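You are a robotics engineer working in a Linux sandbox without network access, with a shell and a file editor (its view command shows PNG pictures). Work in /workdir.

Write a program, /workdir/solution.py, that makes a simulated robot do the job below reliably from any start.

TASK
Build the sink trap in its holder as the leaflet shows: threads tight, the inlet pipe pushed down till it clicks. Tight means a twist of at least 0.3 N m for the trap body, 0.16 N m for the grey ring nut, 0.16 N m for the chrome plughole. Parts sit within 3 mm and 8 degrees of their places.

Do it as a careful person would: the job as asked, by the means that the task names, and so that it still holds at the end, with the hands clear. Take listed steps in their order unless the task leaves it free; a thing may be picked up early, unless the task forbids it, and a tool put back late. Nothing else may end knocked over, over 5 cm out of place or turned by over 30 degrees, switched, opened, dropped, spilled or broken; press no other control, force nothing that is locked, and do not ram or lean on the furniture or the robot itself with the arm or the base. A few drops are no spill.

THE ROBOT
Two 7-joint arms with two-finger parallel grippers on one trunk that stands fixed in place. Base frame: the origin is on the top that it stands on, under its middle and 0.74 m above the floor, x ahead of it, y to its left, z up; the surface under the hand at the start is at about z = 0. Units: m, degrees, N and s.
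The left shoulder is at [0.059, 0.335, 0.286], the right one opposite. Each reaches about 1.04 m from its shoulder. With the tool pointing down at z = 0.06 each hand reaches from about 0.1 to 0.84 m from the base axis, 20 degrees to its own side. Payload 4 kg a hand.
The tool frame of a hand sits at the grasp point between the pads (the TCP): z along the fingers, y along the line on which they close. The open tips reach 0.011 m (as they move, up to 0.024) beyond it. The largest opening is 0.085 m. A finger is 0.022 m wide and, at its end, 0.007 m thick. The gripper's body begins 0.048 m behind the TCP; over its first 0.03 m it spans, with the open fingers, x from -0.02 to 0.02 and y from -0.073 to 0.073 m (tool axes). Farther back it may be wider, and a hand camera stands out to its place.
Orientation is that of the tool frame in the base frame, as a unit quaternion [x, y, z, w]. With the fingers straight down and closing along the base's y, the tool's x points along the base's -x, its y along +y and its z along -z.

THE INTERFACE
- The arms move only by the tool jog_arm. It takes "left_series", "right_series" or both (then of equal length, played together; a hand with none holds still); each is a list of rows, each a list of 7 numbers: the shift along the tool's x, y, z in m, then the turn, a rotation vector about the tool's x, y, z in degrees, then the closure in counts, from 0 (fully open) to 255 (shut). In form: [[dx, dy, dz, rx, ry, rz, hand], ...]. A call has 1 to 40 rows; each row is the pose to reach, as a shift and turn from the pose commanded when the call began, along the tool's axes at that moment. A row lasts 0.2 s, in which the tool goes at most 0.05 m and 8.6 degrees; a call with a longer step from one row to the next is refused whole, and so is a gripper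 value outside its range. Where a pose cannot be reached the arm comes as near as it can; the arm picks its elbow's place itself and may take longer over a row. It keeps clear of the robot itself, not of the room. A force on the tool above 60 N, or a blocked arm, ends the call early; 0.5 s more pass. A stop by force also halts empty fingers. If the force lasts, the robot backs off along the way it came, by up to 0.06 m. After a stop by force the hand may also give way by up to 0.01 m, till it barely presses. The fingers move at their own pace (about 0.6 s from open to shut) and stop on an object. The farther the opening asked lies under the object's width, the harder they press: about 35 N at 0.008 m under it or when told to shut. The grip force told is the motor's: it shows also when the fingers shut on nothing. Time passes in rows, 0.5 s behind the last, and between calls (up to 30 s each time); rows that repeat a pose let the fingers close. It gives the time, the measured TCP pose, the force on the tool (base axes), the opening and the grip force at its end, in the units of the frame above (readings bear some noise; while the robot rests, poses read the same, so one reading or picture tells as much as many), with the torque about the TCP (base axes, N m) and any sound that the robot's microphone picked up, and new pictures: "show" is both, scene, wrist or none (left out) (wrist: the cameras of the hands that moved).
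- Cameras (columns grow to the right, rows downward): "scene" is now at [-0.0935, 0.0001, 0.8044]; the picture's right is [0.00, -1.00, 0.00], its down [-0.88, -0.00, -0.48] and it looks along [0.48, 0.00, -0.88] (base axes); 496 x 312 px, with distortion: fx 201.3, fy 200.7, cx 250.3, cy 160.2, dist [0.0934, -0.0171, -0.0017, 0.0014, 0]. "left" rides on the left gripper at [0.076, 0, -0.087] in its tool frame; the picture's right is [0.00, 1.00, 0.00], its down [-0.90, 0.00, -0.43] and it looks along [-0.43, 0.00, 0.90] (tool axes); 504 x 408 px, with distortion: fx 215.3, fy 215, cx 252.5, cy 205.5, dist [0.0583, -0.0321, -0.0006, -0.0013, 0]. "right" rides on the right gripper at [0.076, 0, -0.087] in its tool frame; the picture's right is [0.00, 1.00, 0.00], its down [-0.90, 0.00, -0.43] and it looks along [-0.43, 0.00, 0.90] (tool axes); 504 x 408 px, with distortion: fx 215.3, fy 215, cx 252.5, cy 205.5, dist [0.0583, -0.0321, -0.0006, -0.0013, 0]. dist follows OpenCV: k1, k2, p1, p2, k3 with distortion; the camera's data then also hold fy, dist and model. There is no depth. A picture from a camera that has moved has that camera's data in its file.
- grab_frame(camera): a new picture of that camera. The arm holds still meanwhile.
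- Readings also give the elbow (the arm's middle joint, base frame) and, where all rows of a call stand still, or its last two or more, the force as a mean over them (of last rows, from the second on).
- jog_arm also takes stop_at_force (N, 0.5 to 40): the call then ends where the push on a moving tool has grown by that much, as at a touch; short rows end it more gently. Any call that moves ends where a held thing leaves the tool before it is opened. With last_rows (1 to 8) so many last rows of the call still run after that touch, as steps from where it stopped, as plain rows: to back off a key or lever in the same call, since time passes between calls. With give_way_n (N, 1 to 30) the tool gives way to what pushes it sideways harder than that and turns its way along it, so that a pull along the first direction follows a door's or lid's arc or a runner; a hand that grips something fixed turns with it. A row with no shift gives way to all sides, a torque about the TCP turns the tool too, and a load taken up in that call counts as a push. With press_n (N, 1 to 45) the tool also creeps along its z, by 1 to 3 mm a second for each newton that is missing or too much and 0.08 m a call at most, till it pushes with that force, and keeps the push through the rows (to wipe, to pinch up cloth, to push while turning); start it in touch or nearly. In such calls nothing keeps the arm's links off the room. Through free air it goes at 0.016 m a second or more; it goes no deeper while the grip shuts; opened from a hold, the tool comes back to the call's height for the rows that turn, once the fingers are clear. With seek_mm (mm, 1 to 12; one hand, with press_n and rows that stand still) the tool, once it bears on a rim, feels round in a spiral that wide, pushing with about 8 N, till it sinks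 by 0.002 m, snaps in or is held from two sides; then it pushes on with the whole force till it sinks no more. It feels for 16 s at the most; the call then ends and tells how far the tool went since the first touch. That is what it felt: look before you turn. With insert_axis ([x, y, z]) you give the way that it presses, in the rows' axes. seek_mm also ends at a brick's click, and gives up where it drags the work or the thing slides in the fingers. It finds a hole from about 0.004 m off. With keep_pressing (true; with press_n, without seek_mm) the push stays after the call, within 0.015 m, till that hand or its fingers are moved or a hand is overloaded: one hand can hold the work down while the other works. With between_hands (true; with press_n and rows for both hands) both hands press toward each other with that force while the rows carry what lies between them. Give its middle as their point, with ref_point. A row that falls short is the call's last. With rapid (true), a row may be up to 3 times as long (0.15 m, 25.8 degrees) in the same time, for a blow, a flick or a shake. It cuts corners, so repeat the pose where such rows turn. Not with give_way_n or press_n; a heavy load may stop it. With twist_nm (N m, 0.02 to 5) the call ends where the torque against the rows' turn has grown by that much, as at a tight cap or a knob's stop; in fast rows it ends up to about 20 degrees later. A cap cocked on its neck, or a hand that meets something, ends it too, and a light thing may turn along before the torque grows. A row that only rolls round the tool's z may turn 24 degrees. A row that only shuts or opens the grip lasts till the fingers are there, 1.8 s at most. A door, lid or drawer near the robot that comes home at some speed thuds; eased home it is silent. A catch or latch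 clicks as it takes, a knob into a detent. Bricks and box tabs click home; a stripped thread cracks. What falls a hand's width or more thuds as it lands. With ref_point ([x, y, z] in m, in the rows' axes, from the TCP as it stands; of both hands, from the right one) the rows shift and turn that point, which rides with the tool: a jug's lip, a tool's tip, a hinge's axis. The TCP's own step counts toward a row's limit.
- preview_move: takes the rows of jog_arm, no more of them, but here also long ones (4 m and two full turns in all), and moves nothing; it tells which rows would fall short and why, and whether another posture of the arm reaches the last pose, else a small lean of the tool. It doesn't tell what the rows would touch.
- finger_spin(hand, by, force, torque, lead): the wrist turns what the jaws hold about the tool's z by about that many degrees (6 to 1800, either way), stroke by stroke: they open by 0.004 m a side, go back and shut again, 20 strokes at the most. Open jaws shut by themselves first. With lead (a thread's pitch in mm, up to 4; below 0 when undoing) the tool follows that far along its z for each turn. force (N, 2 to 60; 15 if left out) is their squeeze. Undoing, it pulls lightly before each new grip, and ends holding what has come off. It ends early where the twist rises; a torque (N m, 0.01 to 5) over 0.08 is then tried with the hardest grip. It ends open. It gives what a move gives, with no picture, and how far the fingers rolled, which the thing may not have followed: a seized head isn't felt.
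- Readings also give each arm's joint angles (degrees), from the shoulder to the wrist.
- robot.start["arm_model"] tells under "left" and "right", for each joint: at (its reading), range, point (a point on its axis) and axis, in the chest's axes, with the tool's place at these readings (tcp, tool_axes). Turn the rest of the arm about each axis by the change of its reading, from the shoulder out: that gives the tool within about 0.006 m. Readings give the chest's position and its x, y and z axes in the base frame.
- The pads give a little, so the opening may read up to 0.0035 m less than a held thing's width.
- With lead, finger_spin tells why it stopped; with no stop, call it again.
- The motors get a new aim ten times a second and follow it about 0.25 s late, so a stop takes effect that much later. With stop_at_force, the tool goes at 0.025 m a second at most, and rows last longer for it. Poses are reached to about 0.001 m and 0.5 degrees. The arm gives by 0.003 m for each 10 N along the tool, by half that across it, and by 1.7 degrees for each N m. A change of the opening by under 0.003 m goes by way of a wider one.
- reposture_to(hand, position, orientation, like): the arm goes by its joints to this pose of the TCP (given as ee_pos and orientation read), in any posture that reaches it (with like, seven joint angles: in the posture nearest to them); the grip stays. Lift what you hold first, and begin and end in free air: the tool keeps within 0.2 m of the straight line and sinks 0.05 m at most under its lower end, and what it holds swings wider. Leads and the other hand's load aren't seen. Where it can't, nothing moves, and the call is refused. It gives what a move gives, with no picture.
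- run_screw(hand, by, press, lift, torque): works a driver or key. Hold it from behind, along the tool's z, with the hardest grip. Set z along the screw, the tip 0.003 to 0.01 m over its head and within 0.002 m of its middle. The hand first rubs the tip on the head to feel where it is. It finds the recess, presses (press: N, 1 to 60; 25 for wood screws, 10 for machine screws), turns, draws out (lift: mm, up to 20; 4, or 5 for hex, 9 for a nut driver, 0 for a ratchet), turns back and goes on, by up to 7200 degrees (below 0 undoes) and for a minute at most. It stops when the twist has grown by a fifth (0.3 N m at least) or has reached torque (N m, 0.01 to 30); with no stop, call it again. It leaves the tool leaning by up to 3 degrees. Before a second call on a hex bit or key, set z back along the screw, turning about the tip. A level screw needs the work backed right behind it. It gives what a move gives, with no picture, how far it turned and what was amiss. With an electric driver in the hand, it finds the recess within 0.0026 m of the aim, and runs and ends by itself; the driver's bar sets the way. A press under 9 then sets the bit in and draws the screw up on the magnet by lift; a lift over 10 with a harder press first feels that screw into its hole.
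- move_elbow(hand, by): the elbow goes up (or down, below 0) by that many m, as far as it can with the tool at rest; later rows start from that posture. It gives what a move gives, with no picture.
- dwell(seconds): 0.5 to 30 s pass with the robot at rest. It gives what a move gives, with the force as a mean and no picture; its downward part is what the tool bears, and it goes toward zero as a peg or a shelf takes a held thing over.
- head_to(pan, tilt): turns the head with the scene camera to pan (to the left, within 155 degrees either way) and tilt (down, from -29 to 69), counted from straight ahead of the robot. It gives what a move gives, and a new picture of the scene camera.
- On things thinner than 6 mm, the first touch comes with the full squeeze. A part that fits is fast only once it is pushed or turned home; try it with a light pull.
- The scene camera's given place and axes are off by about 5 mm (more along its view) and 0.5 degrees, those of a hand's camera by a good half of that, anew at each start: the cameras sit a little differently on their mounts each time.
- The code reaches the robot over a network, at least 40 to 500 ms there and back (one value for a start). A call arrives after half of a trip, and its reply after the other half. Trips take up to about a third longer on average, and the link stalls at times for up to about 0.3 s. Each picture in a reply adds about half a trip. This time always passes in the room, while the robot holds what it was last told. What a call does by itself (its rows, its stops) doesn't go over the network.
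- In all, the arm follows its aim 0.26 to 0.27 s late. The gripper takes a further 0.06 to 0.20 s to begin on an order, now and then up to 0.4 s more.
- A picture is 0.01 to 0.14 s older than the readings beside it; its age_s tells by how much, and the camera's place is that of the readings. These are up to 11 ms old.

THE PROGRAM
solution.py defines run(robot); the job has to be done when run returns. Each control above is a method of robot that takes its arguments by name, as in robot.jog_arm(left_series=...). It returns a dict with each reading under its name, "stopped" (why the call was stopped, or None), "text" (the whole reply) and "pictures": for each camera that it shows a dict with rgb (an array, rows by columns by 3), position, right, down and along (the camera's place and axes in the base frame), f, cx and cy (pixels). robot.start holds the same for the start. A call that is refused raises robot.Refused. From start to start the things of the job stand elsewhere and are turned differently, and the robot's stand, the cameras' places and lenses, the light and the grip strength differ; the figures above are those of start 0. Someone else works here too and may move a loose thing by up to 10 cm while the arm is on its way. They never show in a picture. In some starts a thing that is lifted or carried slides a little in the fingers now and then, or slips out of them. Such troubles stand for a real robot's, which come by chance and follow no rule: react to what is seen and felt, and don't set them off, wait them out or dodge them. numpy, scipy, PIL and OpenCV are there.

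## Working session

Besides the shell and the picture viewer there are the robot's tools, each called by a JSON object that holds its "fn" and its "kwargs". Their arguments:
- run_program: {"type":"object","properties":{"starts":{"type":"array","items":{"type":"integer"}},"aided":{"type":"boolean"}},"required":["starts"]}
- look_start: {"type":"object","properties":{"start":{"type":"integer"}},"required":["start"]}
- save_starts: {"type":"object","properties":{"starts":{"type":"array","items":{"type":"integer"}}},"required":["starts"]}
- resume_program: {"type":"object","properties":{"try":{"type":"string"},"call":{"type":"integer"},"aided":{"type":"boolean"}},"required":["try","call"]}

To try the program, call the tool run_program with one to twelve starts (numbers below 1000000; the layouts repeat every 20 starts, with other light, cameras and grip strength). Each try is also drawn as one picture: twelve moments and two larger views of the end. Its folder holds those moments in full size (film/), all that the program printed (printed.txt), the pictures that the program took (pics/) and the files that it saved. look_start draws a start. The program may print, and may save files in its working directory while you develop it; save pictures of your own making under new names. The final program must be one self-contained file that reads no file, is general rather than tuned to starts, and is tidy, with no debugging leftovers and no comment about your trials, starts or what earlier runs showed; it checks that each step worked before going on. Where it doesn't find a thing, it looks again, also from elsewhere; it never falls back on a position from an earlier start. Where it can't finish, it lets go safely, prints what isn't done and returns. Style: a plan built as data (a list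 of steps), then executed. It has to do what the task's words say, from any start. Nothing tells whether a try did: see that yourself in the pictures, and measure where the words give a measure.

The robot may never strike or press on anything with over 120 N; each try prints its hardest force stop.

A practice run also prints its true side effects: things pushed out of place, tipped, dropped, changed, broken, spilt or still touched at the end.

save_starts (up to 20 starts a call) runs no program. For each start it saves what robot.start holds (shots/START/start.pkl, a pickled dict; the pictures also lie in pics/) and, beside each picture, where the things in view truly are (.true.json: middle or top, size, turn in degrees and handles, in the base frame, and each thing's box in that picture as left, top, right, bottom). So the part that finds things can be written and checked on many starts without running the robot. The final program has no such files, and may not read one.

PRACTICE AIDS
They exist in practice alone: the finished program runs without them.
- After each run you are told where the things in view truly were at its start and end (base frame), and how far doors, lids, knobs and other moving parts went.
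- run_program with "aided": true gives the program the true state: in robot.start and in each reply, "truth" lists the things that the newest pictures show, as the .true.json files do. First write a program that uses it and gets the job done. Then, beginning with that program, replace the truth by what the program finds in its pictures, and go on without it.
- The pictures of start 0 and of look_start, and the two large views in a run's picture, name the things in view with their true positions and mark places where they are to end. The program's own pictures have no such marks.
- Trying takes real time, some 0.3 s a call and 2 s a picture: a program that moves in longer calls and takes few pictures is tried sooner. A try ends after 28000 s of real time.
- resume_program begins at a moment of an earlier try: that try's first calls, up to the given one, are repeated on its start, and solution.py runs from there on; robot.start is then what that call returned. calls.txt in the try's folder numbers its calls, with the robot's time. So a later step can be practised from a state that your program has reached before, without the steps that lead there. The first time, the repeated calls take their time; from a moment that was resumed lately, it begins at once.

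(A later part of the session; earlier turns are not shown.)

```bash
cd /workdir && cat src/00_head.py dev/wrap.py; ls runs | tail -20; cat dev/sum.sh dev/s1.py
```

```text
"""Builds the sink trap in its holder, from the bottom up.

The hand cameras find the holder and the parts by fitting models of their outlines. Each part is
looked at again before it is taken, while it is held and after it is set in; one that was moved or
has fallen is searched for and, if need be, stood up again. Threads are tightened by the measured
twist, and the inlet pipe's catch is heard. PLAN, at the end, lists the steps.
"""
import contextlib
import itertools
import math
import re
from dataclasses import dataclass, replace

import cv2
import numpy as np
from scipy.spatial.transform import Rotation

UP = np.array([0.0, 0.0, 1.0])


class Trouble(Exception):
    """A step cannot be completed."""


class Dropped(Trouble):
    """The held part has left the fingers."""


class Astray(Trouble):
    """A part is not where it was thought to be."""

    def __init__(self, shape):
        super().__init__(f"the {shape.name} has gone astray")
        self.shape = shape


def wrap(angle, period=360.0):
    return (angle + period / 2) % period - period / 2


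def heading(angle):
    return np.array([math.cos(math.radians(angle)), math.sin(math.radians(angle)), 0.0])


def bearing(vector):
    return math.degrees(math.atan2(vector[1], vector[0]))


def turn_matrix(rotation_vector):
    return cv2.Rodrigues(np.asarray(rotation_vector, float))[0]


def yaw_matrix(angle):
    return turn_matrix(UP * math.radians(angle))


def at_height(point, z):
    return np.array([point[0], point[1], z])


# ---- development wrapper: log of calls, record of pictures
import pickle, sys, traceback
REC = []; LOG = []
class Spy:
    def __init__(s, robot): s.r = robot; s.start = robot.start; s.Refused = robot.Refused; s.last = dict(robot.start); s.n = 0
    def __getattr__(s, name):
        def call(**kw):
            r = getattr(s.r, name)(**kw); s.n += 1
            f = sys._getframe(1); chain = []; loc = {}
            while f and f.f_code.co_name != 'run':
                chain.append(f.f_code.co_name)
                if f.f_locals.get('fitting') and 'part' not in loc: loc['part'] = f.f_locals['fitting'].name
                f = f.f_back
            chain = [c for c in chain[::-1] if c not in ('call', 'jog', 'follow', '<listcomp>', '_run')]
            if name == 'grab_frame':
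                cam = kw['camera']; pic = dict(r['pictures'][cam]); pic['rgb'] = cv2.imencode('.png', pic['rgb'])[1]
                REC.append({'tag': '/'.join(chain), 'part': loc.get('part'), 'cam': cam, 'pic': pic, 'truth': r.get('truth'), 'n': s.n,
                            'read': {k: v for k, v in s.last.items() if k not in ('pictures', 'truth', 'arm_model', 'text')},
                            'mount': JOB[0].arms[cam == 'right'].mount.copy() if JOB else None,
                            'grip': (JOB[0].grip.foot, JOB[0].grip.axes) if JOB and JOB[0].grip else None,
                            'holder': {a.name: (p.foot, p.yaw) for a, p in JOB[0].holder.items()} if JOB else None})
                LOG.append(f"{s.n} {'/'.join(chain)} PIC {len(REC)-1}" + (f" heard: {r['heard']}" if r.get('heard') else ''))
            elif name == 'preview_move':
                LOG.append(f"{s.n} {'/'.join(chain)} {r['text'][:200]}")
            else:
                s.last.update(r)
                h = kw.get('hand') or ('left' if 'left_series' in kw else 'right')
                R = Rotation.from_quat(r[h + '_orientation']).as_matrix()
                extra = [l for l in r['text'].split('\n') if not l.startswith(('left_', 'right_', 'time', 'chest', 'head', 'left joints', 'right joints', 'truth'))]
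                LOG.append(f"{s.n} {'/'.join(chain)} {h[0]} t{r['time']} p{r[h+'_ee_pos']} y{wrap(bearing(R[:,1])-90):.1f} z{np.degrees(R[:2,2]).round(1)} F{r[h+'_contact_force']} T{r[h+'_torque']} g{r[h+'_finger_gap']}/{r[h+'_finger_force']} J{[round(x) for x in r[h+'_joint angles']]} {' / '.join(extra)}")
            return r
        return call
JOB = []
_init = Job.__init__
def _init2(self, robot):
    _init(self, robot); JOB.append(self)
Job.__init__ = _init2
_run = run
_print = print
def print(*a):
    LOG.append('## ' + ' '.join(str(x) for x in a))
    if not str(a[0]).startswith(('   ', 'done')): _print(*a)
def run(robot):
    try: _run(Spy(robot))
    except Exception: print(traceback.format_exc())
    finally:
        pickle.dump(REC, open('rec.pkl', 'wb')); open('log.txt', 'w').write('\n'.join(LOG) + '\n')
037_start40
037_start41
037_start42
037_start43
037_start44
037_start45
037_start46
037_start47
037_start48
037_start49
037_start50
037_start51
038_start45
039_start42
040_start32
040_start33
040_start34
040_start36
040_start37
040_start38
#!/bin/bash
# sum.sh RUN : condensed log
for d in /workdir/runs/$1_start${2:-*}; do echo "== $(basename $d)"; grep -h "^##" $d/log.txt | grep -v -E "twist|stroke|done:" | cut -c4-250 | sed -E 's/^ *//; s/black sealing //; s/trap //; s/grey ring //; s/chrome //; s/inlet //; s/blue //; s/red //; s/np.float[0-9]*//g; s/\[ +/[/g' | tr -s ' ' | paste -sd'|' ; grep -h -E "heard|left the|leaves|out of reach|blocked|above 60" $d/log.txt | sed -E 's/ t[0-9.]+ p.*J\[[^]]*\]//' | cut -c1-200; done
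import re,glob,sys,numpy as np
run=sys.argv[1]
for d in sorted(glob.glob(f'/workdir/runs/{run}_start*')):
    L=open(d+'/log.txt').read().split('\n'); H={}; out=[]; cur=[]; tw=[]
    for l in L:
        m=re.match(r'##\s+holder (\w)\w+ \[\s*([-\d.]+)\s+([-\d.]+)',l)
        if m: H[m[1]]=np.array([float(m[2]),float(m[3])])
        m=re.match(r'\d+ (\S+) (\w) t\S+ p(\[.*?\]) y(\S+) z\[.*?\] F(\[.*?\]) T(\[.*?\])',l)
        if m and "drive" in m[1] and not m[1].split("/")[-2].startswith("hold"):
            p=np.array(eval(m[3])); F=np.array(eval(m[5])); e=np.linalg.norm(p[:2]-H[m[2]])*1000
            if m[1].endswith('regrip/set_fingers'): z0=p[2]; cur.append(f"{e:.1f}")
            elif m[1].endswith(("drive/turn","_drive2/turn")): cur[-1]+=f">{e:.1f}/{np.linalg.norm(F[:2]):.0f}N/{(z0-p[2])*1000:.1f}"
            elif m[1].endswith(("drive/set_fingers","_drive2/set_fingers")): out.append(m[2]+' '+' '.join(cur)+' | '+' '.join(tw)); cur=[]
            if m[1].endswith('tighten/turn'): tw=[f"y{float(m[4]):.0f}"]
            if m[1].endswith('tighten'): tw.append(str(eval(m[6])[2]))
    print(d[-7:]); print('\n'.join('   '+o for o in out))
```

```bash
cd /workdir && sed -n 365,440p src/30_job.py; grep -n -E "hold_pipe|latch|heard|tighten" runs/040_start36/log.txt | tail -50 | cut -c1-260
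```

```text
            if arm.can_reach(stance):
                return arm, stance
        raise Trouble(f"no hand can get at the {fitting.name}")

    def take(self, fitting, neighbours):
        shape = fitting.shape
        arm, stance = self.approach(fitting)
        self.watch(arm.look(), neighbours)
        arm.opening = fitting.opening
        arm.move(self.hover(fitting, stance))
        self.watch(self.sight(arm, shape, 0.3), neighbours)
        stance = self.grasp(fitting, stance.yaw, stance.pitch)
        arm.settle(stance.at(arm.aim[2]))
        if arm.move(stance, 0.005, stop_at_force=3):
            raise Astray(shape)
        self.watch(self.sight(arm, shape, 0.22), neighbours)
        arm.settle(self.grasp(fitting, stance.yaw, stance.pitch))
        arm.set_fingers(fitting.width - SQUEEZE, 3)
        if not self.holds(arm, fitting):
            arm.set_fingers(fitting.opening)
            raise Astray(shape)
        pose = refine(shape, self.loose.pop(shape), [arm.look()], np.array([0.001, 0.001, 0, 0, 0, 0.05]), (2, 1.5, 1, 1))
        grip = arm.tool.inverse().carrying(pose)
        squaring = np.cross(grip.axes[:, 2], grip.axes[:, 2] * [1, 0, 1])  # the pads set its axis parallel to them
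        self.held, self.grip = fitting, grip.nudged(np.r_[np.zeros(3), squaring], fitting.tips)
        return arm

    def pick(self, fitting):
        """Takes hold of a loose part, looking for whatever has been moved, and gives the arm that has it."""
        found = {fitting.shape}
        for _ in range(8):
            if fitting.shape not in self.loose or not self.loose[fitting.shape].score:
                self.search(fitting.shape)
            try:
                return self.take(self.as_it_lies(fitting), [shape for shape in self.loose if shape not in found])
            except Astray as astray:
                if astray.shape is fitting.shape:
                    self.missed.append(self.worker.stance)
                self.search(astray.shape)
                found.add(astray.shape)
        raise Trouble(f"the {fitting.name} could not be picked up")

    @staticmethod
    def holds(arm, fitting):
        return abs(arm.gap - fitting.width) < 0.004 and arm.read("finger_force") > 10

    def check_hold(self, arm):
        if arm.read("finger_force") < 3:
            raise Dropped(f"the {self.held.name} has left the fingers")

    def check_grip(self, arm):
        """Looks whether the held part has slid in the fingers, and notes how it sits; tells whether it is seen."""
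        shape, view = self.held.shape, arm.look_at_fingers()
        seen = fit_freely(shape, self.grip, [view], IN_HAND)
        tops = np.array([pose.apply(UP * shape.pivot) for pose in (self.grip, seen)])
        turn = Rotation.from_matrix(self.grip.axes.T @ seen.axes).as_rotvec(degrees=True)
        across = np.linalg.norm(np.diff(view.project(tops), axis=0)) * view.pixel_size(tops[0])
        slid = across > 0.0011 or np.linalg.norm(tops[1] - tops[0]) > 0.0026 or np.linalg.norm(turn[:2]) > 2.5
        print("   inhand", shape.name, ((tops[1] - tops[0]) * 1000).round(1), turn.round(1), round(seen.score, 2), "SLID" * int(slid))
        if seen.score > 0.5:
            self.grip = seen if slid else self.grip.carrying(upright(np.zeros(3), turn[2]))
        return seen.score > 0.5

    # ------------------------------------------------------------ carrying and setting down

    def bulk(self):
        """Points on the hand and on what it holds, in the tool frame."""
        return np.vstack([hand_points(self.held.width), self.grip.apply(self.held.shape.points[::3])])

    def placings(self, arm, foot, turn=None):
        """Costs and stances for setting the held part down here, as nearly upright as the hand can tilt it,
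        and turned as asked if it is not round."""
        pitch = setting_pitch(self.held.shape, self.grip.axes[:, 2])
        axes = Stance(foot, 0, pitch).axes
        offset = -axes @ self.grip.foot
        offset[2] = max(offset[2], -foot[2] - (self.bulk() @ axes[2]).min())
636:486 screw/drive_into_pipe/hold_pipe/set_fingers l t972.0 p[0.3695, -0.0219, 0.1474] y-90.0 z[ -0.  -57.3] F[-0.5, 0.2, 0.9] T[0.04, -0.02, -0.01] g0.0488/32.5 J[-13, 71, -26, 126, -93, 64, 16] 
637:487 screw/drive_into_pipe/hold_pipe l t973.2 p[0.3684, -0.0219, 0.1476] y-87.2 z[  2.8 -57.2] F[0.0, -0.4, -2.6] T[-0.01, -0.05, 0.0] g0.0488/32.9 J[-13, 72, -27, 130, -98, 65, 21] 
665:514 screw/drive_into_pipe/hold_pipe/rise/move l t1044.4 p[0.366, -0.0316, 0.2978] y80.4 z[-0.2  0. ] F[-0.2, 1.4, -0.2] T[0.03, -0.01, -0.01] g0.0851/0.0 J[24, 29, -43, 78, 20, 81, 33] 
666:515 screw/drive_into_pipe/hold_pipe/travel/go/move l t1050.6 p[0.37, 0.0564, 0.3007] y-89.8 z[  0.1 -51.9] F[0.0, 0.0, -0.4] T[0.0, -0.01, -0.01] g0.0703/0.0 J[-12, 18, -13, 127, -72, 67, -39] 
667:516 screw/drive_into_pipe/hold_pipe/settle/move l t1052.4 p[0.369, 0.0544, 0.1477] y-89.9 z[  0.1 -57.3] F[-0.7, 0.0, 0.1] T[0.0, 0.01, 0.05] g0.0703/0.1 J[-26, 70, -24, 127, -79, 63, 10] 
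668:517 screw/drive_into_pipe/hold_pipe/settle/move l t1053.4 p[0.3678, 0.0557, 0.147] y-89.9 z[  0.1 -57.3] F[0.5, 0.9, 0.1] T[-0.01, 0.03, 0.01] g0.0703/0.0 J[-26, 70, -24, 127, -78, 63, 10] 
669:518 screw/drive_into_pipe/hold_pipe/move l t1057.2 p[0.3683, -0.023, 0.1455] y-90.0 z[ -0.  -57.3] F[0.1, 0.0, -0.3] T[-0.03, 0.0, -0.02] g0.0703/0.1 J[-16, 73, -31, 127, -93, 59, 17] 
670:519 screw/drive_into_pipe/hold_pipe/settle/move l t1058.2 p[0.368, -0.0224, 0.1464] y-90.0 z[ -0.  -57.3] F[0.0, 0.1, -0.1] T[0.0, -0.02, 0.01] g0.0703/0.0 J[-16, 73, -31, 127, -93, 59, 17] 
671:520 screw/drive_into_pipe/hold_pipe/set_fingers l t1059.8 p[0.368, -0.0224, 0.1464] y-89.9 z[  0.1 -57.3] F[-0.3, 0.3, 0.8] T[0.0, 0.0, 0.03] g0.0483/32.8 J[-16, 73, -31, 127, -93, 59, 17] 
672:521 screw/drive_into_pipe/hold_pipe l t1061.0 p[0.3673, -0.022, 0.1464] y-88.0 z[  2.  -57.3] F[1.9, -0.7, 0.0] T[-0.05, -0.11, -0.47] g0.0483/33.0 J[-16, 74, -31, 129, -96, 60, 21] 
687:534 screw/drive_into_pipe/_drive2/drive/tighten/turn r t1102.3 p[0.367, -0.0302, 0.1808] y-132.4 z[-0.  -0.3] F[-1.9, -2.1, -0.7] T[-0.06, -0.03, 0.08] g0.0589/33.7 J[35, 25, -13, 100, 7, 56, -3] 
689:535 screw/drive_into_pipe/_drive2/drive/tighten r t1103.5 p[0.3671, -0.0305, 0.1808] y-136.6 z[-0.  -0.3] F[-3.4, -0.6, 0.2] T[-0.03, -0.04, 0.0] g0.0589/33.9 J[35, 25, -12, 100, 6, 56, -7] 
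691:536 screw/drive_into_pipe/_drive2/drive/tighten r t1104.7 p[0.3671, -0.0305, 0.1807] y-140.2 z[-0.  -0.3] F[-2.7, -1.3, -0.4] T[-0.03, -0.02, 0.01] g0.0589/33.9 J[36, 25, -11, 100, 6, 56, -10] 
693:537 screw/drive_into_pipe/_drive2/drive/tighten r t1105.9 p[0.3667, -0.0304, 0.1807] y-144.5 z[-0.1 -0.3] F[-2.1, -0.6, 0.6] T[0.0, -0.04, 0.04] g0.0589/33.8 J[37, 25, -10, 100, 5, 56, -14] 
695:538 screw/drive_into_pipe/_drive2/drive/tighten r t1107.1 p[0.367, -0.0305, 0.1806] y-148.3 z[-0.1 -0.1] F[-2.2, -0.1, -0.6] T[0.02, 0.05, 0.03] g0.0589/33.9 J[37, 25, -10, 100, 5, 56, -17] 
697:539 screw/drive_into_pipe/_drive2/drive/tighten r t1108.3 p[0.3668, -0.03, 0.1806] y-152.2 z[ 0.1 -0.3] F[-2.5, -1.4, -0.8] T[0.0, 0.08, 0.02] g0.0589/34.0 J[38, 25, -8, 100, 4, 56, -21] 
699:540 screw/drive_into_pipe/_drive2/drive/tighten r t1109.5 p[0.3669, -0.0302, 0.1806] y-156.5 z[-0.2 -0.3] F[-2.6, 0.9, -0.4] T[0.05, 0.03, 0.06] g0.0589/33.8 J[39, 25, -8, 100, 4, 56, -24] 
701:541 screw/drive_into_pipe/_drive2/drive/tighten r t1110.7 p[0.3668, -0.0302, 0.1806] y-160.5 z[-0.2 -0.2] F[-2.6, 0.3, 0.4] T[0.04, -0.03, 0.05] g0.0589/34.0 J[39, 24, -7, 100, 3, 56, -28] 
703:542 screw/drive_into_pipe/_drive2/drive/tighten r t1111.9 p[0.3668, -0.0301, 0.1806] y-164.5 z[-0.1 -0.1] F[-3.1, -0.1, -0.5] T[0.0, 0.03, 0.04] g0.0589/33.7 J[40, 24, -6, 100, 3, 56, -31] 
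705:543 screw/drive_into_pipe/_drive2/drive/tighten r t1113.1 p[0.3668, -0.03, 0.1806] y-168.5 z[-0.2 -0.1] F[-2.4, -0.3, 0.9] T[0.01, 0.01, 0.03] g0.0589/33.6 J[41, 24, -5, 100, 2, 56, -35] 
707:544 screw/drive_into_pipe/_drive2/drive/tighten r t1114.3 p[0.3669, -0.0299, 0.1806] y-172.4 z[-0.2 -0.1] F[-3.1, -0.3, 0.2] T[0.04, 0.01, 0.06] g0.0589/34.0 J[42, 24, -4, 100, 2, 55, -38] 
709:545 screw/drive_into_pipe/_drive2/drive/tighten r t1115.5 p[0.3667, -0.0301, 0.1805] y-176.6 z[0. 0.] F[-3.4, 2.0, -0.3] T[0.02, 0.01, 0.02] g0.0589/34.0 J[42, 24, -3, 101, 2, 55, -42] 
711:546 screw/drive_into_pipe/_drive2/drive/tighten r t1116.7 p[0.3669, -0.03, 0.1805] y179.5 z[-0.1  0. ] F[-3.5, 0.5, 0.7] T[0.01, 0.03, 0.06] g0.0589/34.1 J[43, 24, -2, 101, 1, 55, -46] 
713:547 screw/drive_into_pipe/_drive2/drive/tighten r t1117.9 p[0.3665, -0.0302, 0.1805] y175.5 z[-0.1  0.1] F[-1.2, 0.5, -0.2] T[0.03, -0.05, 0.0] g0.0589/34.2 J[43, 24, -1, 101, 0, 55, -49] 
715:548 screw/drive_into_pipe/_drive2/drive/tighten r t1119.1 p[0.3667, -0.0301, 0.1805] y171.5 z[-0.2  0.1] F[-3.2, 1.8, 0.2] T[-0.01, 0.06, 0.03] g0.0589/33.8 J[44, 24, 0, 101, 0, 55, -52] 
717:549 screw/drive_into_pipe/_drive2/drive/tighten r t1120.2 p[0.3667, -0.0304, 0.1805] y167.8 z[-0.1  0.2] F[-3.1, 2.3, 0.6] T[0.03, 0.02, 0.03] g0.0589/33.6 J[45, 24, 1, 101, -1, 55, -56] 
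719:550 screw/drive_into_pipe/_drive2/drive/tighten r t1121.4 p[0.3669, -0.0301, 0.1805] y163.7 z[-0.2  0.1] F[-3.2, 1.6, -0.1] T[0.04, 0.05, 0.07] g0.0589/33.8 J[45, 24, 2, 101, -1, 55, -59] 
721:551 screw/drive_into_pipe/_drive2/drive/tighten r t1122.7 p[0.3667, -0.0302, 0.1805] y159.9 z[-0.1  0.2] F[-1.9, 2.2, 0.3] T[0.03, 0.0, 0.03] g0.0589/34.7 J[46, 24, 3, 101, -2, 55, -63] 
723:552 screw/drive_into_pipe/_drive2/drive/tighten r t1123.8 p[0.3673, -0.0293, 0.1814] y155.5 z[-0.1  0. ] F[-2.8, 0.4, 0.4] T[-0.05, 0.05, 0.04] g0.0589/34.1 J[47, 24, 4, 101, -2, 55, -67] heard: pop
725:553 screw/drive_into_pipe/_drive2/drive/tighten r t1125.0 p[0.367, -0.0292, 0.1814] y151.6 z[-0.2  0.1] F[-2.8, 0.2, -0.3] T[0.0, 0.03, 0.04] g0.0589/33.8 J[47, 24, 5, 101, -2, 55, -70] 
727:554 screw/drive_into_pipe/_drive2/drive/tighten r t1126.2 p[0.3668, -0.0291, 0.1813] y147.5 z[0.1 0.1] F[-2.4, 0.8, -0.7] T[0.02, 0.07, 0.04] g0.0589/34.4 J[48, 24, 6, 101, -3, 55, -74] 
729:555 screw/drive_into_pipe/_drive2/drive/tighten r t1127.4 p[0.3672, -0.0289, 0.1812] y143.9 z[-0.1  0. ] F[-2.6, 0.6, -0.6] T[-0.02, 0.03, 0.12] g0.0589/34.1 J[49, 24, 6, 101, -3, 55, -77] 
731:556 screw/drive_into_pipe/_drive2/drive/tighten r t1129.4 p[0.3664, -0.0298, 0.1813] y139.8 z[-0.1  0.1] F[-2.3, 2.2, -2.0] T[0.02, -0.05, 0.14] g0.0589/33.5 J[49, 24, 7, 101, -4, 55, -81] 
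733:557 screw/drive_into_pipe/_drive2/drive/tighten r t1130.6 p[0.3666, -0.0296, 0.1814] y137.9 z[-0.2  0.1] F[-2.7, 1.1, -1.8] T[0.0, 0.0, 0.17] g0.0589/34.0 J[50, 24, 8, 101, -4, 55, -82] 
735:558 screw/drive_into_pipe/_drive2/drive/tighten r t1131.8 p[0.3674, -0.0293, 0.1814] y135.8 z[-0.1  0. ] F[-3.5, 1.9, -2.0] T[0.04, 0.04, 0.18] g0.0589/34.1 J[50, 24, 8, 101, -4, 55, -84] 
737:559 screw/drive_into_pipe/_drive2/drive/tighten r t1133.0 p[0.367, -0.0294, 0.1814] y133.8 z[0.  0.1] F[-2.3, 1.6, -2.0] T[0.0, 0.11, 0.19] g0.0589/34.2 J[51, 24, 9, 101, -4, 55, -86] 
739:560 screw/drive_into_pipe/_drive2/drive/tighten r t1134.2 p[0.3674, -0.0297, 0.1814] y132.0 z[-0.2  0.2] F[-3.5, 2.6, -2.8] T[0.04, 0.0, 0.2] g0.0589/34.0 J[51, 24, 9, 101, -5, 56, -87] 
741:561 screw/drive_into_pipe/_drive2/drive/tighten r t1135.3 p[0.3676, -0.0294, 0.1814] y130.2 z[-0.2 -0.1] F[-5.2, 2.2, -0.8] T[0.17, 0.0, 0.22] g0.0589/34.1 J[51, 24, 10, 101, -5, 56, -89] 
743:562 screw/drive_into_pipe/_drive2/drive/tighten r t1136.5 p[0.367, -0.0294, 0.1814] y128.2 z[-0.1  0.1] F[-1.6, 2.3, -1.7] T[0.04, -0.02, 0.26] g0.0589/33.9 J[52, 24, 10, 101, -5, 55, -91] 
745:563 screw/drive_into_pipe/_drive2/drive/tighten r t1137.7 p[0.367, -0.0296, 0.1811] y126.1 z[-0.2  0.2] F[-2.8, 1.9, -0.3] T[0.05, -0.12, 0.26] g0.0589/33.7 J[52, 24, 11, 101, -6, 55, -93] 
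747:564 screw/drive_into_pipe/_drive2/drive/tighten r t1138.9 p[0.367, -0.0292, 0.181] y123.9 z[ 0.1 -0.1] F[-2.5, 1.5, 0.5] T[0.04, 0.0, 0.32] g0.0589/34.2 J[52, 24, 11, 101, -5, 56, -95] 
757:573 screw/drive_into_pipe/latch/regrip/swing l t1161.9 p[0.3691, -0.029, 0.1827] y-179.8 z[0.3 0. ] F[-0.8, 0.0, 0.2] T[0.01, 0.0, -0.01] g0.0728/0.0 J[37, 30, -18, 92, 11, 60, -59] 
758:574 screw/drive_into_pipe/latch/regrip/settle/move l t1162.9 p[0.3691, -0.03, 0.1813] y-179.8 z[-0.2 -0. ] F[-0.6, -0.2, -1.3] T[0.01, 0.02, -0.01] g0.0728/0.1 J[37, 31, -18, 91, 10, 60, -58] 
759:575 screw/drive_into_pipe/latch/regrip/set_fingers l t1164.5 p[0.369, -0.0299, 0.1805] y-179.8 z[-0.2 -0. ] F[-1.1, 0.2, -0.3] T[0.01, 0.02, 0.01] g0.0583/34.4 J[37, 31, -18, 91, 10, 60, -58] 
760:576 screw/drive_into_pipe/latch l t1165.9 p[0.3695, -0.0302, 0.1791] y-179.8 z[-0.2  0.1] F[-1.3, 0.1, 6.2] T[0.05, 0.09, -0.02] g0.0583/34.6 J[37, 31, -18, 91, 10, 60, -59] 
761:577 screw/drive_into_pipe/latch l t1167.3 p[0.3697, -0.0304, 0.1791] y-179.8 z[-0.2  0.1] F[-1.4, 1.6, 8.6] T[0.12, 0.04, -0.01] g0.0583/34.6 J[37, 31, -18, 91, 11, 60, -59] 
762:578 screw/drive_into_pipe/latch l t1168.7 p[0.3697, -0.0307, 0.1787] y-179.9 z[ 0.  -0.3] F[-0.9, 1.3, 11.3] T[0.03, 0.04, -0.03] g0.0583/34.2 J[37, 31, -18, 92, 11, 59, -59] 
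763:579 screw/drive_into_pipe/latch l t1170.1 p[0.3698, -0.0312, 0.1768] y-179.9 z[ 0.1 -0.3] F[-0.8, 1.5, 13.5] T[-0.03, 0.07, -0.08] g0.0583/33.9 J[37, 31, -18, 92, 11, 59, -59] 
764:580 screw/drive_into_pipe/latch l t1171.5 p[0.3702, -0.0316, 0.1718] y-179.9 z[ 0.1 -0.3] F[-0.3, 1.2, 15.3] T[0.02, 0.03, -0.11] g0.0578/32.9 J[38, 31, -18, 92, 11, 58, -59] 
765:581 screw/drive_into_pipe/latch/set_fingers l t1173.1 p[0.3701, -0.0314, 0.1719] y-179.9 z[ 0.1 -0.2] F[0.0, 0.1, 0.2] T[-0.03, 0.03, 0.02] g0.0723/0.1 J[38, 31, -18, 92, 11, 58, -59] 
```

```bash
cd /workdir && for d in runs/037_start* runs/040_start*; do echo "== $d"; grep -E "heard" $d/log.txt | sed -E 's/ z\[[^]]*\]//; s/ J\[[^]]*\]//' | cut -c1-220; grep -E "hold_pipe l " $d/log.txt | sed -E 's/ J\[[^]]*\]//' | cut -c1-200; done
```

```text
== runs/037_start40
275 click/latch l t645.9 p[0.3678, -0.0288, 0.1656] y80.2 F[1.1, 0.4, 4.5] T[0.03, 0.06, 0.0] g0.0487/26.7 heard: snap
330 screw_into_pipe/hold_pipe l t772.1 p[0.3676, -0.0218, 0.1464] y-87.0 z[  3.  -57.2] F[0.0, 0.1, 0.4] T[0.03, 0.0, 0.01] g0.0483/26.3 
== runs/037_start41
273 click/set_in/offer/seat/<lambda>/lower/move l t661.7 p[0.3683, -0.0298, 0.1656] y130.1 F[-0.4, -0.2, -0.6] T[0.0, 0.09, 0.0] g0.0488/29.6 heard: snap / stopped in row 4 (left hand): the force on the tool changed by a
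317 screw_into_pipe/hold_pipe l t752.5 p[0.3688, -0.0223, 0.1468] y-87.0 z[  3.  -57.2] F[-0.8, 0.9, 2.0] T[0.03, -0.02, -0.01] g0.0491/30.1 
== runs/037_start42
263 click/set_in/offer/seat/<lambda>/lower/move r t658.8 p[0.3678, -0.0299, 0.1655] y-130.1 F[-0.5, -1.4, -1.6] T[-0.15, 0.04, 0.02] g0.0478/27.4 heard: snap / stopped in row 3 (right hand): the force on the tool changed
319 screw_into_pipe/drive/turn r t815.4 p[0.3678, -0.0288, 0.1788] y121.6 F[11.6, -13.8, 4.5] T[-0.21, -0.22, 0.02] g0.0576/30.2 heard: pop
323 screw_into_pipe/drive/tighten/turn r t830.9 p[0.3654, -0.0202, 0.1786] y-91.1 F[0.8, 0.0, -0.7] T[0.02, -0.04, 0.07] g0.0587/31.1 heard: snap / stopped in row 11 (right hand): the torque grew by the amount asked; the
306 screw_into_pipe/hold_pipe l t751.7 p[0.3685, -0.023, 0.146] y-87.0 z[  3.  -57.2] F[-0.4, -0.7, 0.0] T[0.05, 0.18, 0.01] g0.0485/30.5 
== runs/037_start43
262 click/set_in/offer/seat/<lambda>/lower/move r t602.7 p[0.3673, -0.1302, 0.1667] y-160.0 F[-0.4, 0.7, -2.0] T[0.03, -0.02, 0.02] g0.0479/34.5 heard: snap / stopped in row 3 (right hand): the force on the tool changed 
308 screw_into_pipe/hold_pipe l t687.9 p[0.3678, -0.1242, 0.147] y-87.3 z[  2.7 -57.2] F[1.0, 0.2, -0.2] T[0.06, 0.01, -0.05] g0.0479/35.1 
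== runs/037_start44
291 click/set_in/offer/seat/<lambda>/lower/move r t681.7 p[0.3665, -0.0308, 0.1668] y-139.9 F[0.5, -0.1, -0.8] T[-0.08, -0.09, -0.01] g0.0479/34.4 heard: snap / stopped in row 4 (right hand): the force on the tool change
346 screw_into_pipe/drive/turn r t816.2 p[0.3679, -0.032, 0.1802] y121.4 F[7.6, -8.2, 6.0] T[-0.08, -0.15, -0.04] g0.0587/38.4 heard: pop
347 screw_into_pipe/drive/regrip/swing r t822.2 p[0.3605, -0.0255, 0.1794] y-32.2 F[0.0, 0.4, -0.1] T[-0.02, -0.04, 0.02] g0.072/0.1 heard: snap
333 screw_into_pipe/hold_pipe l t758.6 p[0.3674, -0.023, 0.1461] y-87.1 z[  2.9 -57.2] F[0.1, 0.5, 0.6] T[-0.03, 0.02, -0.06] g0.0482/35.4 
== runs/037_start45
== runs/037_start46
281 click/set_in/offer/seat/<lambda>/lower/move r t652.0 p[0.3675, -0.0296, 0.1663] y-139.8 F[-0.1, -1.0, -2.6] T[-0.26, -0.07, 0.05] g0.0481/27.8 heard: snap / stopped in row 4 (right hand): the force on the tool change
327 screw_into_pipe/hold_pipe l t734.3 p[0.3671, -0.0218, 0.1455] y-87.1 z[  2.9 -57.2] F[-0.1, -1.6, 0.1] T[-0.05, -0.01, 0.0] g0.0484/27.8 
== runs/037_start47
254 click/set_in/offer/seat/<lambda>/lower/move r t570.5 p[0.3682, -0.0305, 0.1666] y-130.1 F[-0.2, -0.4, -1.1] T[-0.04, -0.04, 0.01] g0.0487/31.5 heard: snap / stopped in row 5 (right hand): the force on the tool change
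298 screw_into_pipe/hold_pipe l t654.8 p[0.3679, -0.023, 0.1479] y-87.1 z[  2.9 -57.2] F[0.0, -0.3, 3.0] T[0.02, 0.03, -0.06] g0.0488/32.0 
== runs/037_start48
287 click/set_in/offer/seat/<lambda>/lower/move r t686.9 p[0.2678, 0.0202, 0.1667] y-109.8 F[0.3, 0.2, -2.4] T[0.02, 0.13, 0.0] g0.0487/27.9 heard: snap / stopped in row 6 (right hand): the force on the tool changed by a
329 screw_into_pipe/hold_pipe l t774.4 p[0.2695, 0.0277, 0.1462] y-101.9 z[-11.8 -56.1] F[1.6, 0.3, 3.9] T[0.06, 0.02, -0.01] g0.0488/28.6 
== runs/037_start49
284 click/set_in/offer/seat/<lambda>/lower/move l t611.9 p[0.3682, -0.0301, 0.1657] y129.8 F[-0.7, -0.8, -1.7] T[-0.09, 0.06, 0.0] g0.0489/35.3 heard: snap / stopped in row 3 (left hand): the force on the tool changed by
332 screw_into_pipe/hold_pipe l t695.3 p[0.3672, -0.0228, 0.1458] y-87.0 z[  3.  -57.2] F[1.2, 1.2, -0.8] T[0.02, -0.05, -0.01] g0.0478/34.0 
== runs/037_start50
298 click/set_in/offer/seat/<lambda>/lower/move l t726.4 p[0.3689, -0.0797, 0.1663] y140.0 F[0.1, -0.5, -0.8] T[-0.01, -0.05, 0.0] g0.049/23.8 heard: snap / stopped in row 4 (left hand): the force on the tool changed by 
344 screw_into_pipe/hold_pipe l t816.7 p[0.3679, -0.0727, 0.1467] y-87.0 z[  3.  -57.2] F[-0.2, -0.2, 2.2] T[-0.04, 0.09, -0.03] g0.0483/23.9 
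== runs/037_start51
250 click/set_in/offer/seat/<lambda>/lower/move r t591.5 p[0.3184, 0.0193, 0.1688] y-140.0 F[-0.2, -0.6, -1.3] T[-0.02, 0.0, 0.01] g0.048/25.7 heard: snap / stopped in row 4 (right hand): the force on the tool changed by
294 screw_into_pipe/hold_pipe l t673.5 p[0.3189, 0.0274, 0.147] y-91.9 z[ -1.9 -57.3] F[-1.0, 0.3, -0.7] T[0.03, 0.02, -0.01] g0.0478/24.2 
== runs/040_start32
400 click/latch l t825.3 p[0.3678, -0.1305, 0.165] y73.5 F[-0.6, 1.2, 4.8] T[0.07, -0.01, -0.01] g0.0487/36.5 heard: snap
441 screw/drive_into_pipe/hold_pipe l t904.0 p[0.368, -0.1233, 0.1463] y-87.2 z[  2.8 -57.2] F[-1.0, -1.3, -0.9] T[-0.19, 0.05, -0.05] g0.048/34.2 
== runs/040_start33
366 click/set_in/offer/seat/<lambda>/lower/move r t761.4 p[0.3682, -0.1298, 0.1688] y-149.7 F[1.4, 1.3, -2.0] T[0.12, -0.18, 0.02] g0.0478/31.2 heard: snap / stopped in row 40 (right hand): the force on the tool changed 
500 screw/drive_into_pipe/hold_pipe l t1102.2 p[0.3685, -0.1222, 0.1463] y-86.8 z[  3.1 -57.2] F[-0.9, -0.6, -0.5] T[-0.02, 0.01, -0.02] g0.0484/35.3 
== runs/040_start34
299 click/set_in/offer/seat/<lambda>/lower/move l t602.7 p[0.3174, -0.0794, 0.1661] y120.1 F[-0.2, -0.7, -0.7] T[-0.04, 0.04, 0.01] g0.0489/30.1 heard: snap / stopped in row 3 (left hand): the force on the tool changed b
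368 screw/drive_into_pipe/hold_pipe l t748.6 p[0.3184, -0.0734, 0.1462] y-92.0 z[ -2.  -57.2] F[-0.1, 0.4, 0.6] T[0.0, -0.01, 0.01] g0.0478/28.9 
401 screw/drive_into_pipe/hold_pipe l t842.0 p[0.3174, -0.0728, 0.1464] y-92.9 z[ -2.9 -57.2] F[1.5, 3.3, 3.0] T[0.12, -0.09, -0.42] g0.0479/35.5 
== runs/040_start36
414 click/set_in/offer/seat/<lambda>/lower/move l t816.6 p[0.3689, -0.0304, 0.1658] y120.0 F[0.2, -1.1, 0.2] T[-0.01, 0.0, 0.04] g0.0483/32.8 heard: snap / stopped in row 4 (left hand): the force on the tool changed by a
552 screw/drive_into_pipe/_drive2/drive/tighten r t1123.8 p[0.3673, -0.0293, 0.1814] y155.5 F[-2.8, 0.4, 0.4] T[-0.05, 0.05, 0.04] g0.0589/34.1 heard: pop
487 screw/drive_into_pipe/hold_pipe l t973.2 p[0.3684, -0.0219, 0.1476] y-87.2 z[  2.8 -57.2] F[0.0, -0.4, -2.6] T[-0.01, -0.05, 0.0] g0.0488/32.9 
521 screw/drive_into_pipe/hold_pipe l t1061.0 p[0.3673, -0.022, 0.1464] y-88.0 z[  2.  -57.3] F[1.9, -0.7, 0.0] T[-0.05, -0.11, -0.47] g0.0483/33.0 
== runs/040_start37
328 click/latch r t600.4 p[0.3679, -0.0296, 0.1652] y-85.1 F[-0.3, -0.3, 4.1] T[-0.05, 0.02, -0.06] g0.0485/37.0 heard: snap
367 screw/drive_into_pipe/hold_pipe l t666.1 p[0.3671, -0.023, 0.1467] y-87.1 z[  2.9 -57.2] F[-0.2, 0.7, 0.3] T[0.0, -0.01, -0.19] g0.0489/37.8 
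405 screw/drive_into_pipe/hold_pipe l t759.6 p[0.3668, -0.0234, 0.1471] y-87.6 z[  2.4 -57.2] F[1.2, 1.0, 2.4] T[0.06, -0.01, -0.42] g0.0487/37.8 
== runs/040_start38
361 click/latch r t781.2 p[0.3679, -0.0789, 0.165] y-90.6 F[-0.8, 0.5, 5.4] T[-0.02, 0.03, 0.02] g0.0483/34.7 heard: snap
399 screw/drive_into_pipe/hold_pipe l t851.6 p[0.3674, -0.0732, 0.1464] y-86.7 z[  3.3 -57.2] F[-0.1, -0.6, -0.2] T[-0.05, 0.0, -0.01] g0.0483/34.1 
430 screw/drive_into_pipe/hold_pipe l t943.2 p[0.3676, -0.0728, 0.1473] y-87.2 z[  2.8 -57.2] F[1.0, 1.9, 3.1] T[0.12, -0.07, -0.16] g0.0485/35.4 
```

```bash
cd /workdir && sed -n 672,686p runs/040_start36/log.txt | cut -c1-260; sed -n 748,757p runs/040_start36/log.txt | cut -c1-260; tail -20 runs/040_start36/printed.txt; ls runs/040_start36 | head -30; sed -n 550,555p runs/040_start36/calls.txt | cut -c1-300
```

```text
521 screw/drive_into_pipe/hold_pipe l t1061.0 p[0.3673, -0.022, 0.1464] y-88.0 z[  2.  -57.3] F[1.9, -0.7, 0.0] T[-0.05, -0.11, -0.47] g0.0483/33.0 J[-16, 74, -31, 129, -96, 60, 21] 
522 screw/drive_into_pipe/travel/go/move r t1066.4 p[0.3654, -0.0282, 0.2975] y-32.3 z[-0.1 -0.1] F[-0.1, 0.2, -0.4] T[0.02, -0.02, -0.01] g0.0717/0.1 J[16, 23, -42, 86, 15, 77, 89] 
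523 screw/drive_into_pipe/_drive2/drive/regrip/swing r t1070.0 p[0.3706, -0.0342, 0.1841] y-32.3 z[-0.1 -0.1] F[0.4, 0.1, -0.6] T[-0.02, -0.02, -0.02] g0.0717/0.0 J[17, 29, -39, 100, 21, 59, 84] 
524 screw/drive_into_pipe/_drive2/drive/regrip/settle/move r t1071.0 p[0.3689, -0.031, 0.1821] y-32.3 z[-0.1 -0.1] F[1.1, 0.2, -0.5] T[-0.01, 0.0, -0.03] g0.0717/0.1 J[17, 30, -39, 100, 21, 59, 84] 
525 screw/drive_into_pipe/_drive2/drive/regrip/set_fingers r t1072.3 p[0.369, -0.031, 0.1821] y-32.7 z[-0.1  0. ] F[-1.4, 0.6, 0.4] T[0.03, -0.01, 0.05] g0.0589/34.1 J[17, 30, -39, 100, 21, 58, 84] 
526 screw/drive_into_pipe/_drive2/drive/turn r t1078.3 p[0.3673, -0.0288, 0.1805] y121.7 z[-0.1  0.2] F[-3.7, 3.3, 3.6] T[0.17, -0.04, 0.02] g0.0589/34.5 J[53, 24, 12, 101, -6, 55, -96] 
##    stroke 979 [ 0.3673 -0.0288  0.1805] [-3.7  3.3  3.6] [ 0.17 -0.04  0.02] None
527 screw/drive_into_pipe/_drive2/drive/regrip/swing r t1084.0 p[0.3691, -0.0311, 0.1796] y-32.7 z[-0.1 -0.1] F[0.0, -0.7, 0.2] T[0.03, -0.04, -0.02] g0.0719/0.1 J[18, 30, -38, 100, 21, 58, 84] 
528 screw/drive_into_pipe/_drive2/drive/regrip/settle/move r t1085.0 p[0.368, -0.03, 0.182] y-32.7 z[-0.1  0. ] F[1.0, 0.8, 0.6] T[0.0, -0.07, 0.0] g0.0719/0.0 J[18, 29, -38, 100, 21, 58, 84] 
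529 screw/drive_into_pipe/_drive2/drive/regrip/set_fingers r t1086.4 p[0.368, -0.0302, 0.182] y-32.7 z[-0.1 -0.1] F[-0.3, -0.2, -0.7] T[-0.02, 0.03, 0.06] g0.0588/34.6 J[18, 30, -38, 100, 21, 59, 84] 
530 screw/drive_into_pipe/_drive2/drive/turn r t1088.3 p[0.3678, -0.0303, 0.1815] y-83.5 z[-0.2 -0. ] F[-0.5, -1.3, 4.2] T[0.01, 0.02, 0.06] g0.0588/34.5 J[26, 27, -25, 100, 13, 57, 40] 
##    stroke 1030 [ 0.3678 -0.0303  0.1815] [-0.5 -1.3  4.2] [0.01 0.02 0.06] None
531 screw/drive_into_pipe/_drive2/drive/regrip/swing r t1091.3 p[0.3692, -0.0309, 0.1784] y-32.3 z[-0.1  0.1] F[0.1, -0.6, -1.1] T[-0.01, -0.01, 0.03] g0.072/0.0 J[18, 30, -38, 100, 21, 58, 84] 
532 screw/drive_into_pipe/_drive2/drive/regrip/settle/move r t1092.3 p[0.3685, -0.0307, 0.1814] y-32.3 z[0.1 0.2] F[0.5, -0.6, 0.0] T[0.0, 0.06, 0.0] g0.072/0.2 J[18, 29, -38, 100, 21, 58, 84] 
533 screw/drive_into_pipe/_drive2/drive/regrip/set_fingers r t1093.7 p[0.3686, -0.0305, 0.1815] y-32.3 z[0.1 0.2] F[0.8, 0.7, -0.6] T[0.09, 0.02, 0.04] g0.0589/34.2 J[18, 29, -38, 100, 21, 58, 84] 
##    twist -100.7 0.32
565 screw/drive_into_pipe/_drive2/drive/set_fingers r t1140.9 p[0.3685, -0.0295, 0.1817] y123.5 z[ 0.1 -0.1] F[1.1, -0.7, -0.8] T[-0.02, 0.03, 0.02] g0.0719/0.1 J[52, 24, 11, 101, -6, 56, -95] 
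566 screw/drive_into_pipe/set_fingers l t1142.1 p[0.3673, -0.0219, 0.1467] y-87.1 z[  2.9 -57.2] F[-0.9, 0.3, 0.1] T[-0.04, 0.0, -0.01] g0.0708/0.1 J[-16, 74, -31, 130, -98, 60, 22] 
567 screw/drive_into_pipe/move l t1143.5 p[0.3685, 0.0539, 0.146] y-89.9 z[  0.1 -57.3] F[0.3, -0.3, -0.1] T[0.0, 0.01, 0.01] g0.0708/0.1 J[-26, 70, -24, 127, -79, 63, 10] 
568 screw/drive_into_pipe/use/park/travel/rise/move r t1145.1 p[0.3653, -0.0298, 0.2989] y123.5 z[ 0.1 -0.1] F[0.2, -1.0, 0.3] T[0.04, -0.03, -0.02] g0.0719/0.0 J[53, 17, 12, 88, -3, 76, -98] 
569 screw/drive_into_pipe/use/park/travel/go/move r t1150.5 p[0.2481, -0.6208, 0.3643] y-150.3 z[-0.   0.1] F[0.5, 0.1, 0.6] T[-0.04, -0.01, -0.01] g0.0719/0.1 J[-28, 4, 33, 92, -2, 84, 90] 
570 screw/drive_into_pipe/use/park/reposture r t1152.8 p[0.2501, -0.6201, 0.36] y-149.9 z[-0.1  0.1] F[-0.1, -0.1, 0.2] T[0.04, 0.0, -0.02] g0.0719/0.1 J[-54, 5, 4, 92, 0, 84, 87] 
571 screw/drive_into_pipe/move l t1154.7 p[0.3646, 0.0573, 0.3008] y-89.6 z[  0.4 -51.9] F[-0.6, -0.4, -0.2] T[0.04, 0.0, -0.04] g0.0708/0.0 J[-13, 18, -14, 128, -73, 66, -39] 
572 screw/drive_into_pipe/travel/go/move l t1158.5 p[0.3722, -0.0317, 0.2997] y-179.8 z[0.3 0. ] F[0.4, 0.7, 0.5] T[0.0, -0.01, -0.02] g0.0708/0.2 J[37, 25, -20, 77, 9, 79, -57] 
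573 screw/drive_into_pipe/latch/regrip/swing l t1161.9 p[0.3691, -0.029, 0.1827] y-179.8 z[0.3 0. ] F[-0.8, 0.0, 0.2] T[0.01, 0.0, -0.01] g0.0728/0.0 J[37, 30, -18, 92, 11, 60, -59] 
stopped because the inlet pipe does not click; not done: screw in the chrome plughole; put in the blue stopper
calls.txt
film
film.png
log.txt
pics
printed.txt
rec.pkl
solution.py
550 1121.4 s jog_arm
551 1122.7 s jog_arm
552 1123.8 s jog_arm
553 1125.0 s jog_arm
554 1126.2 s jog_arm
555 1127.4 s jog_arm
```

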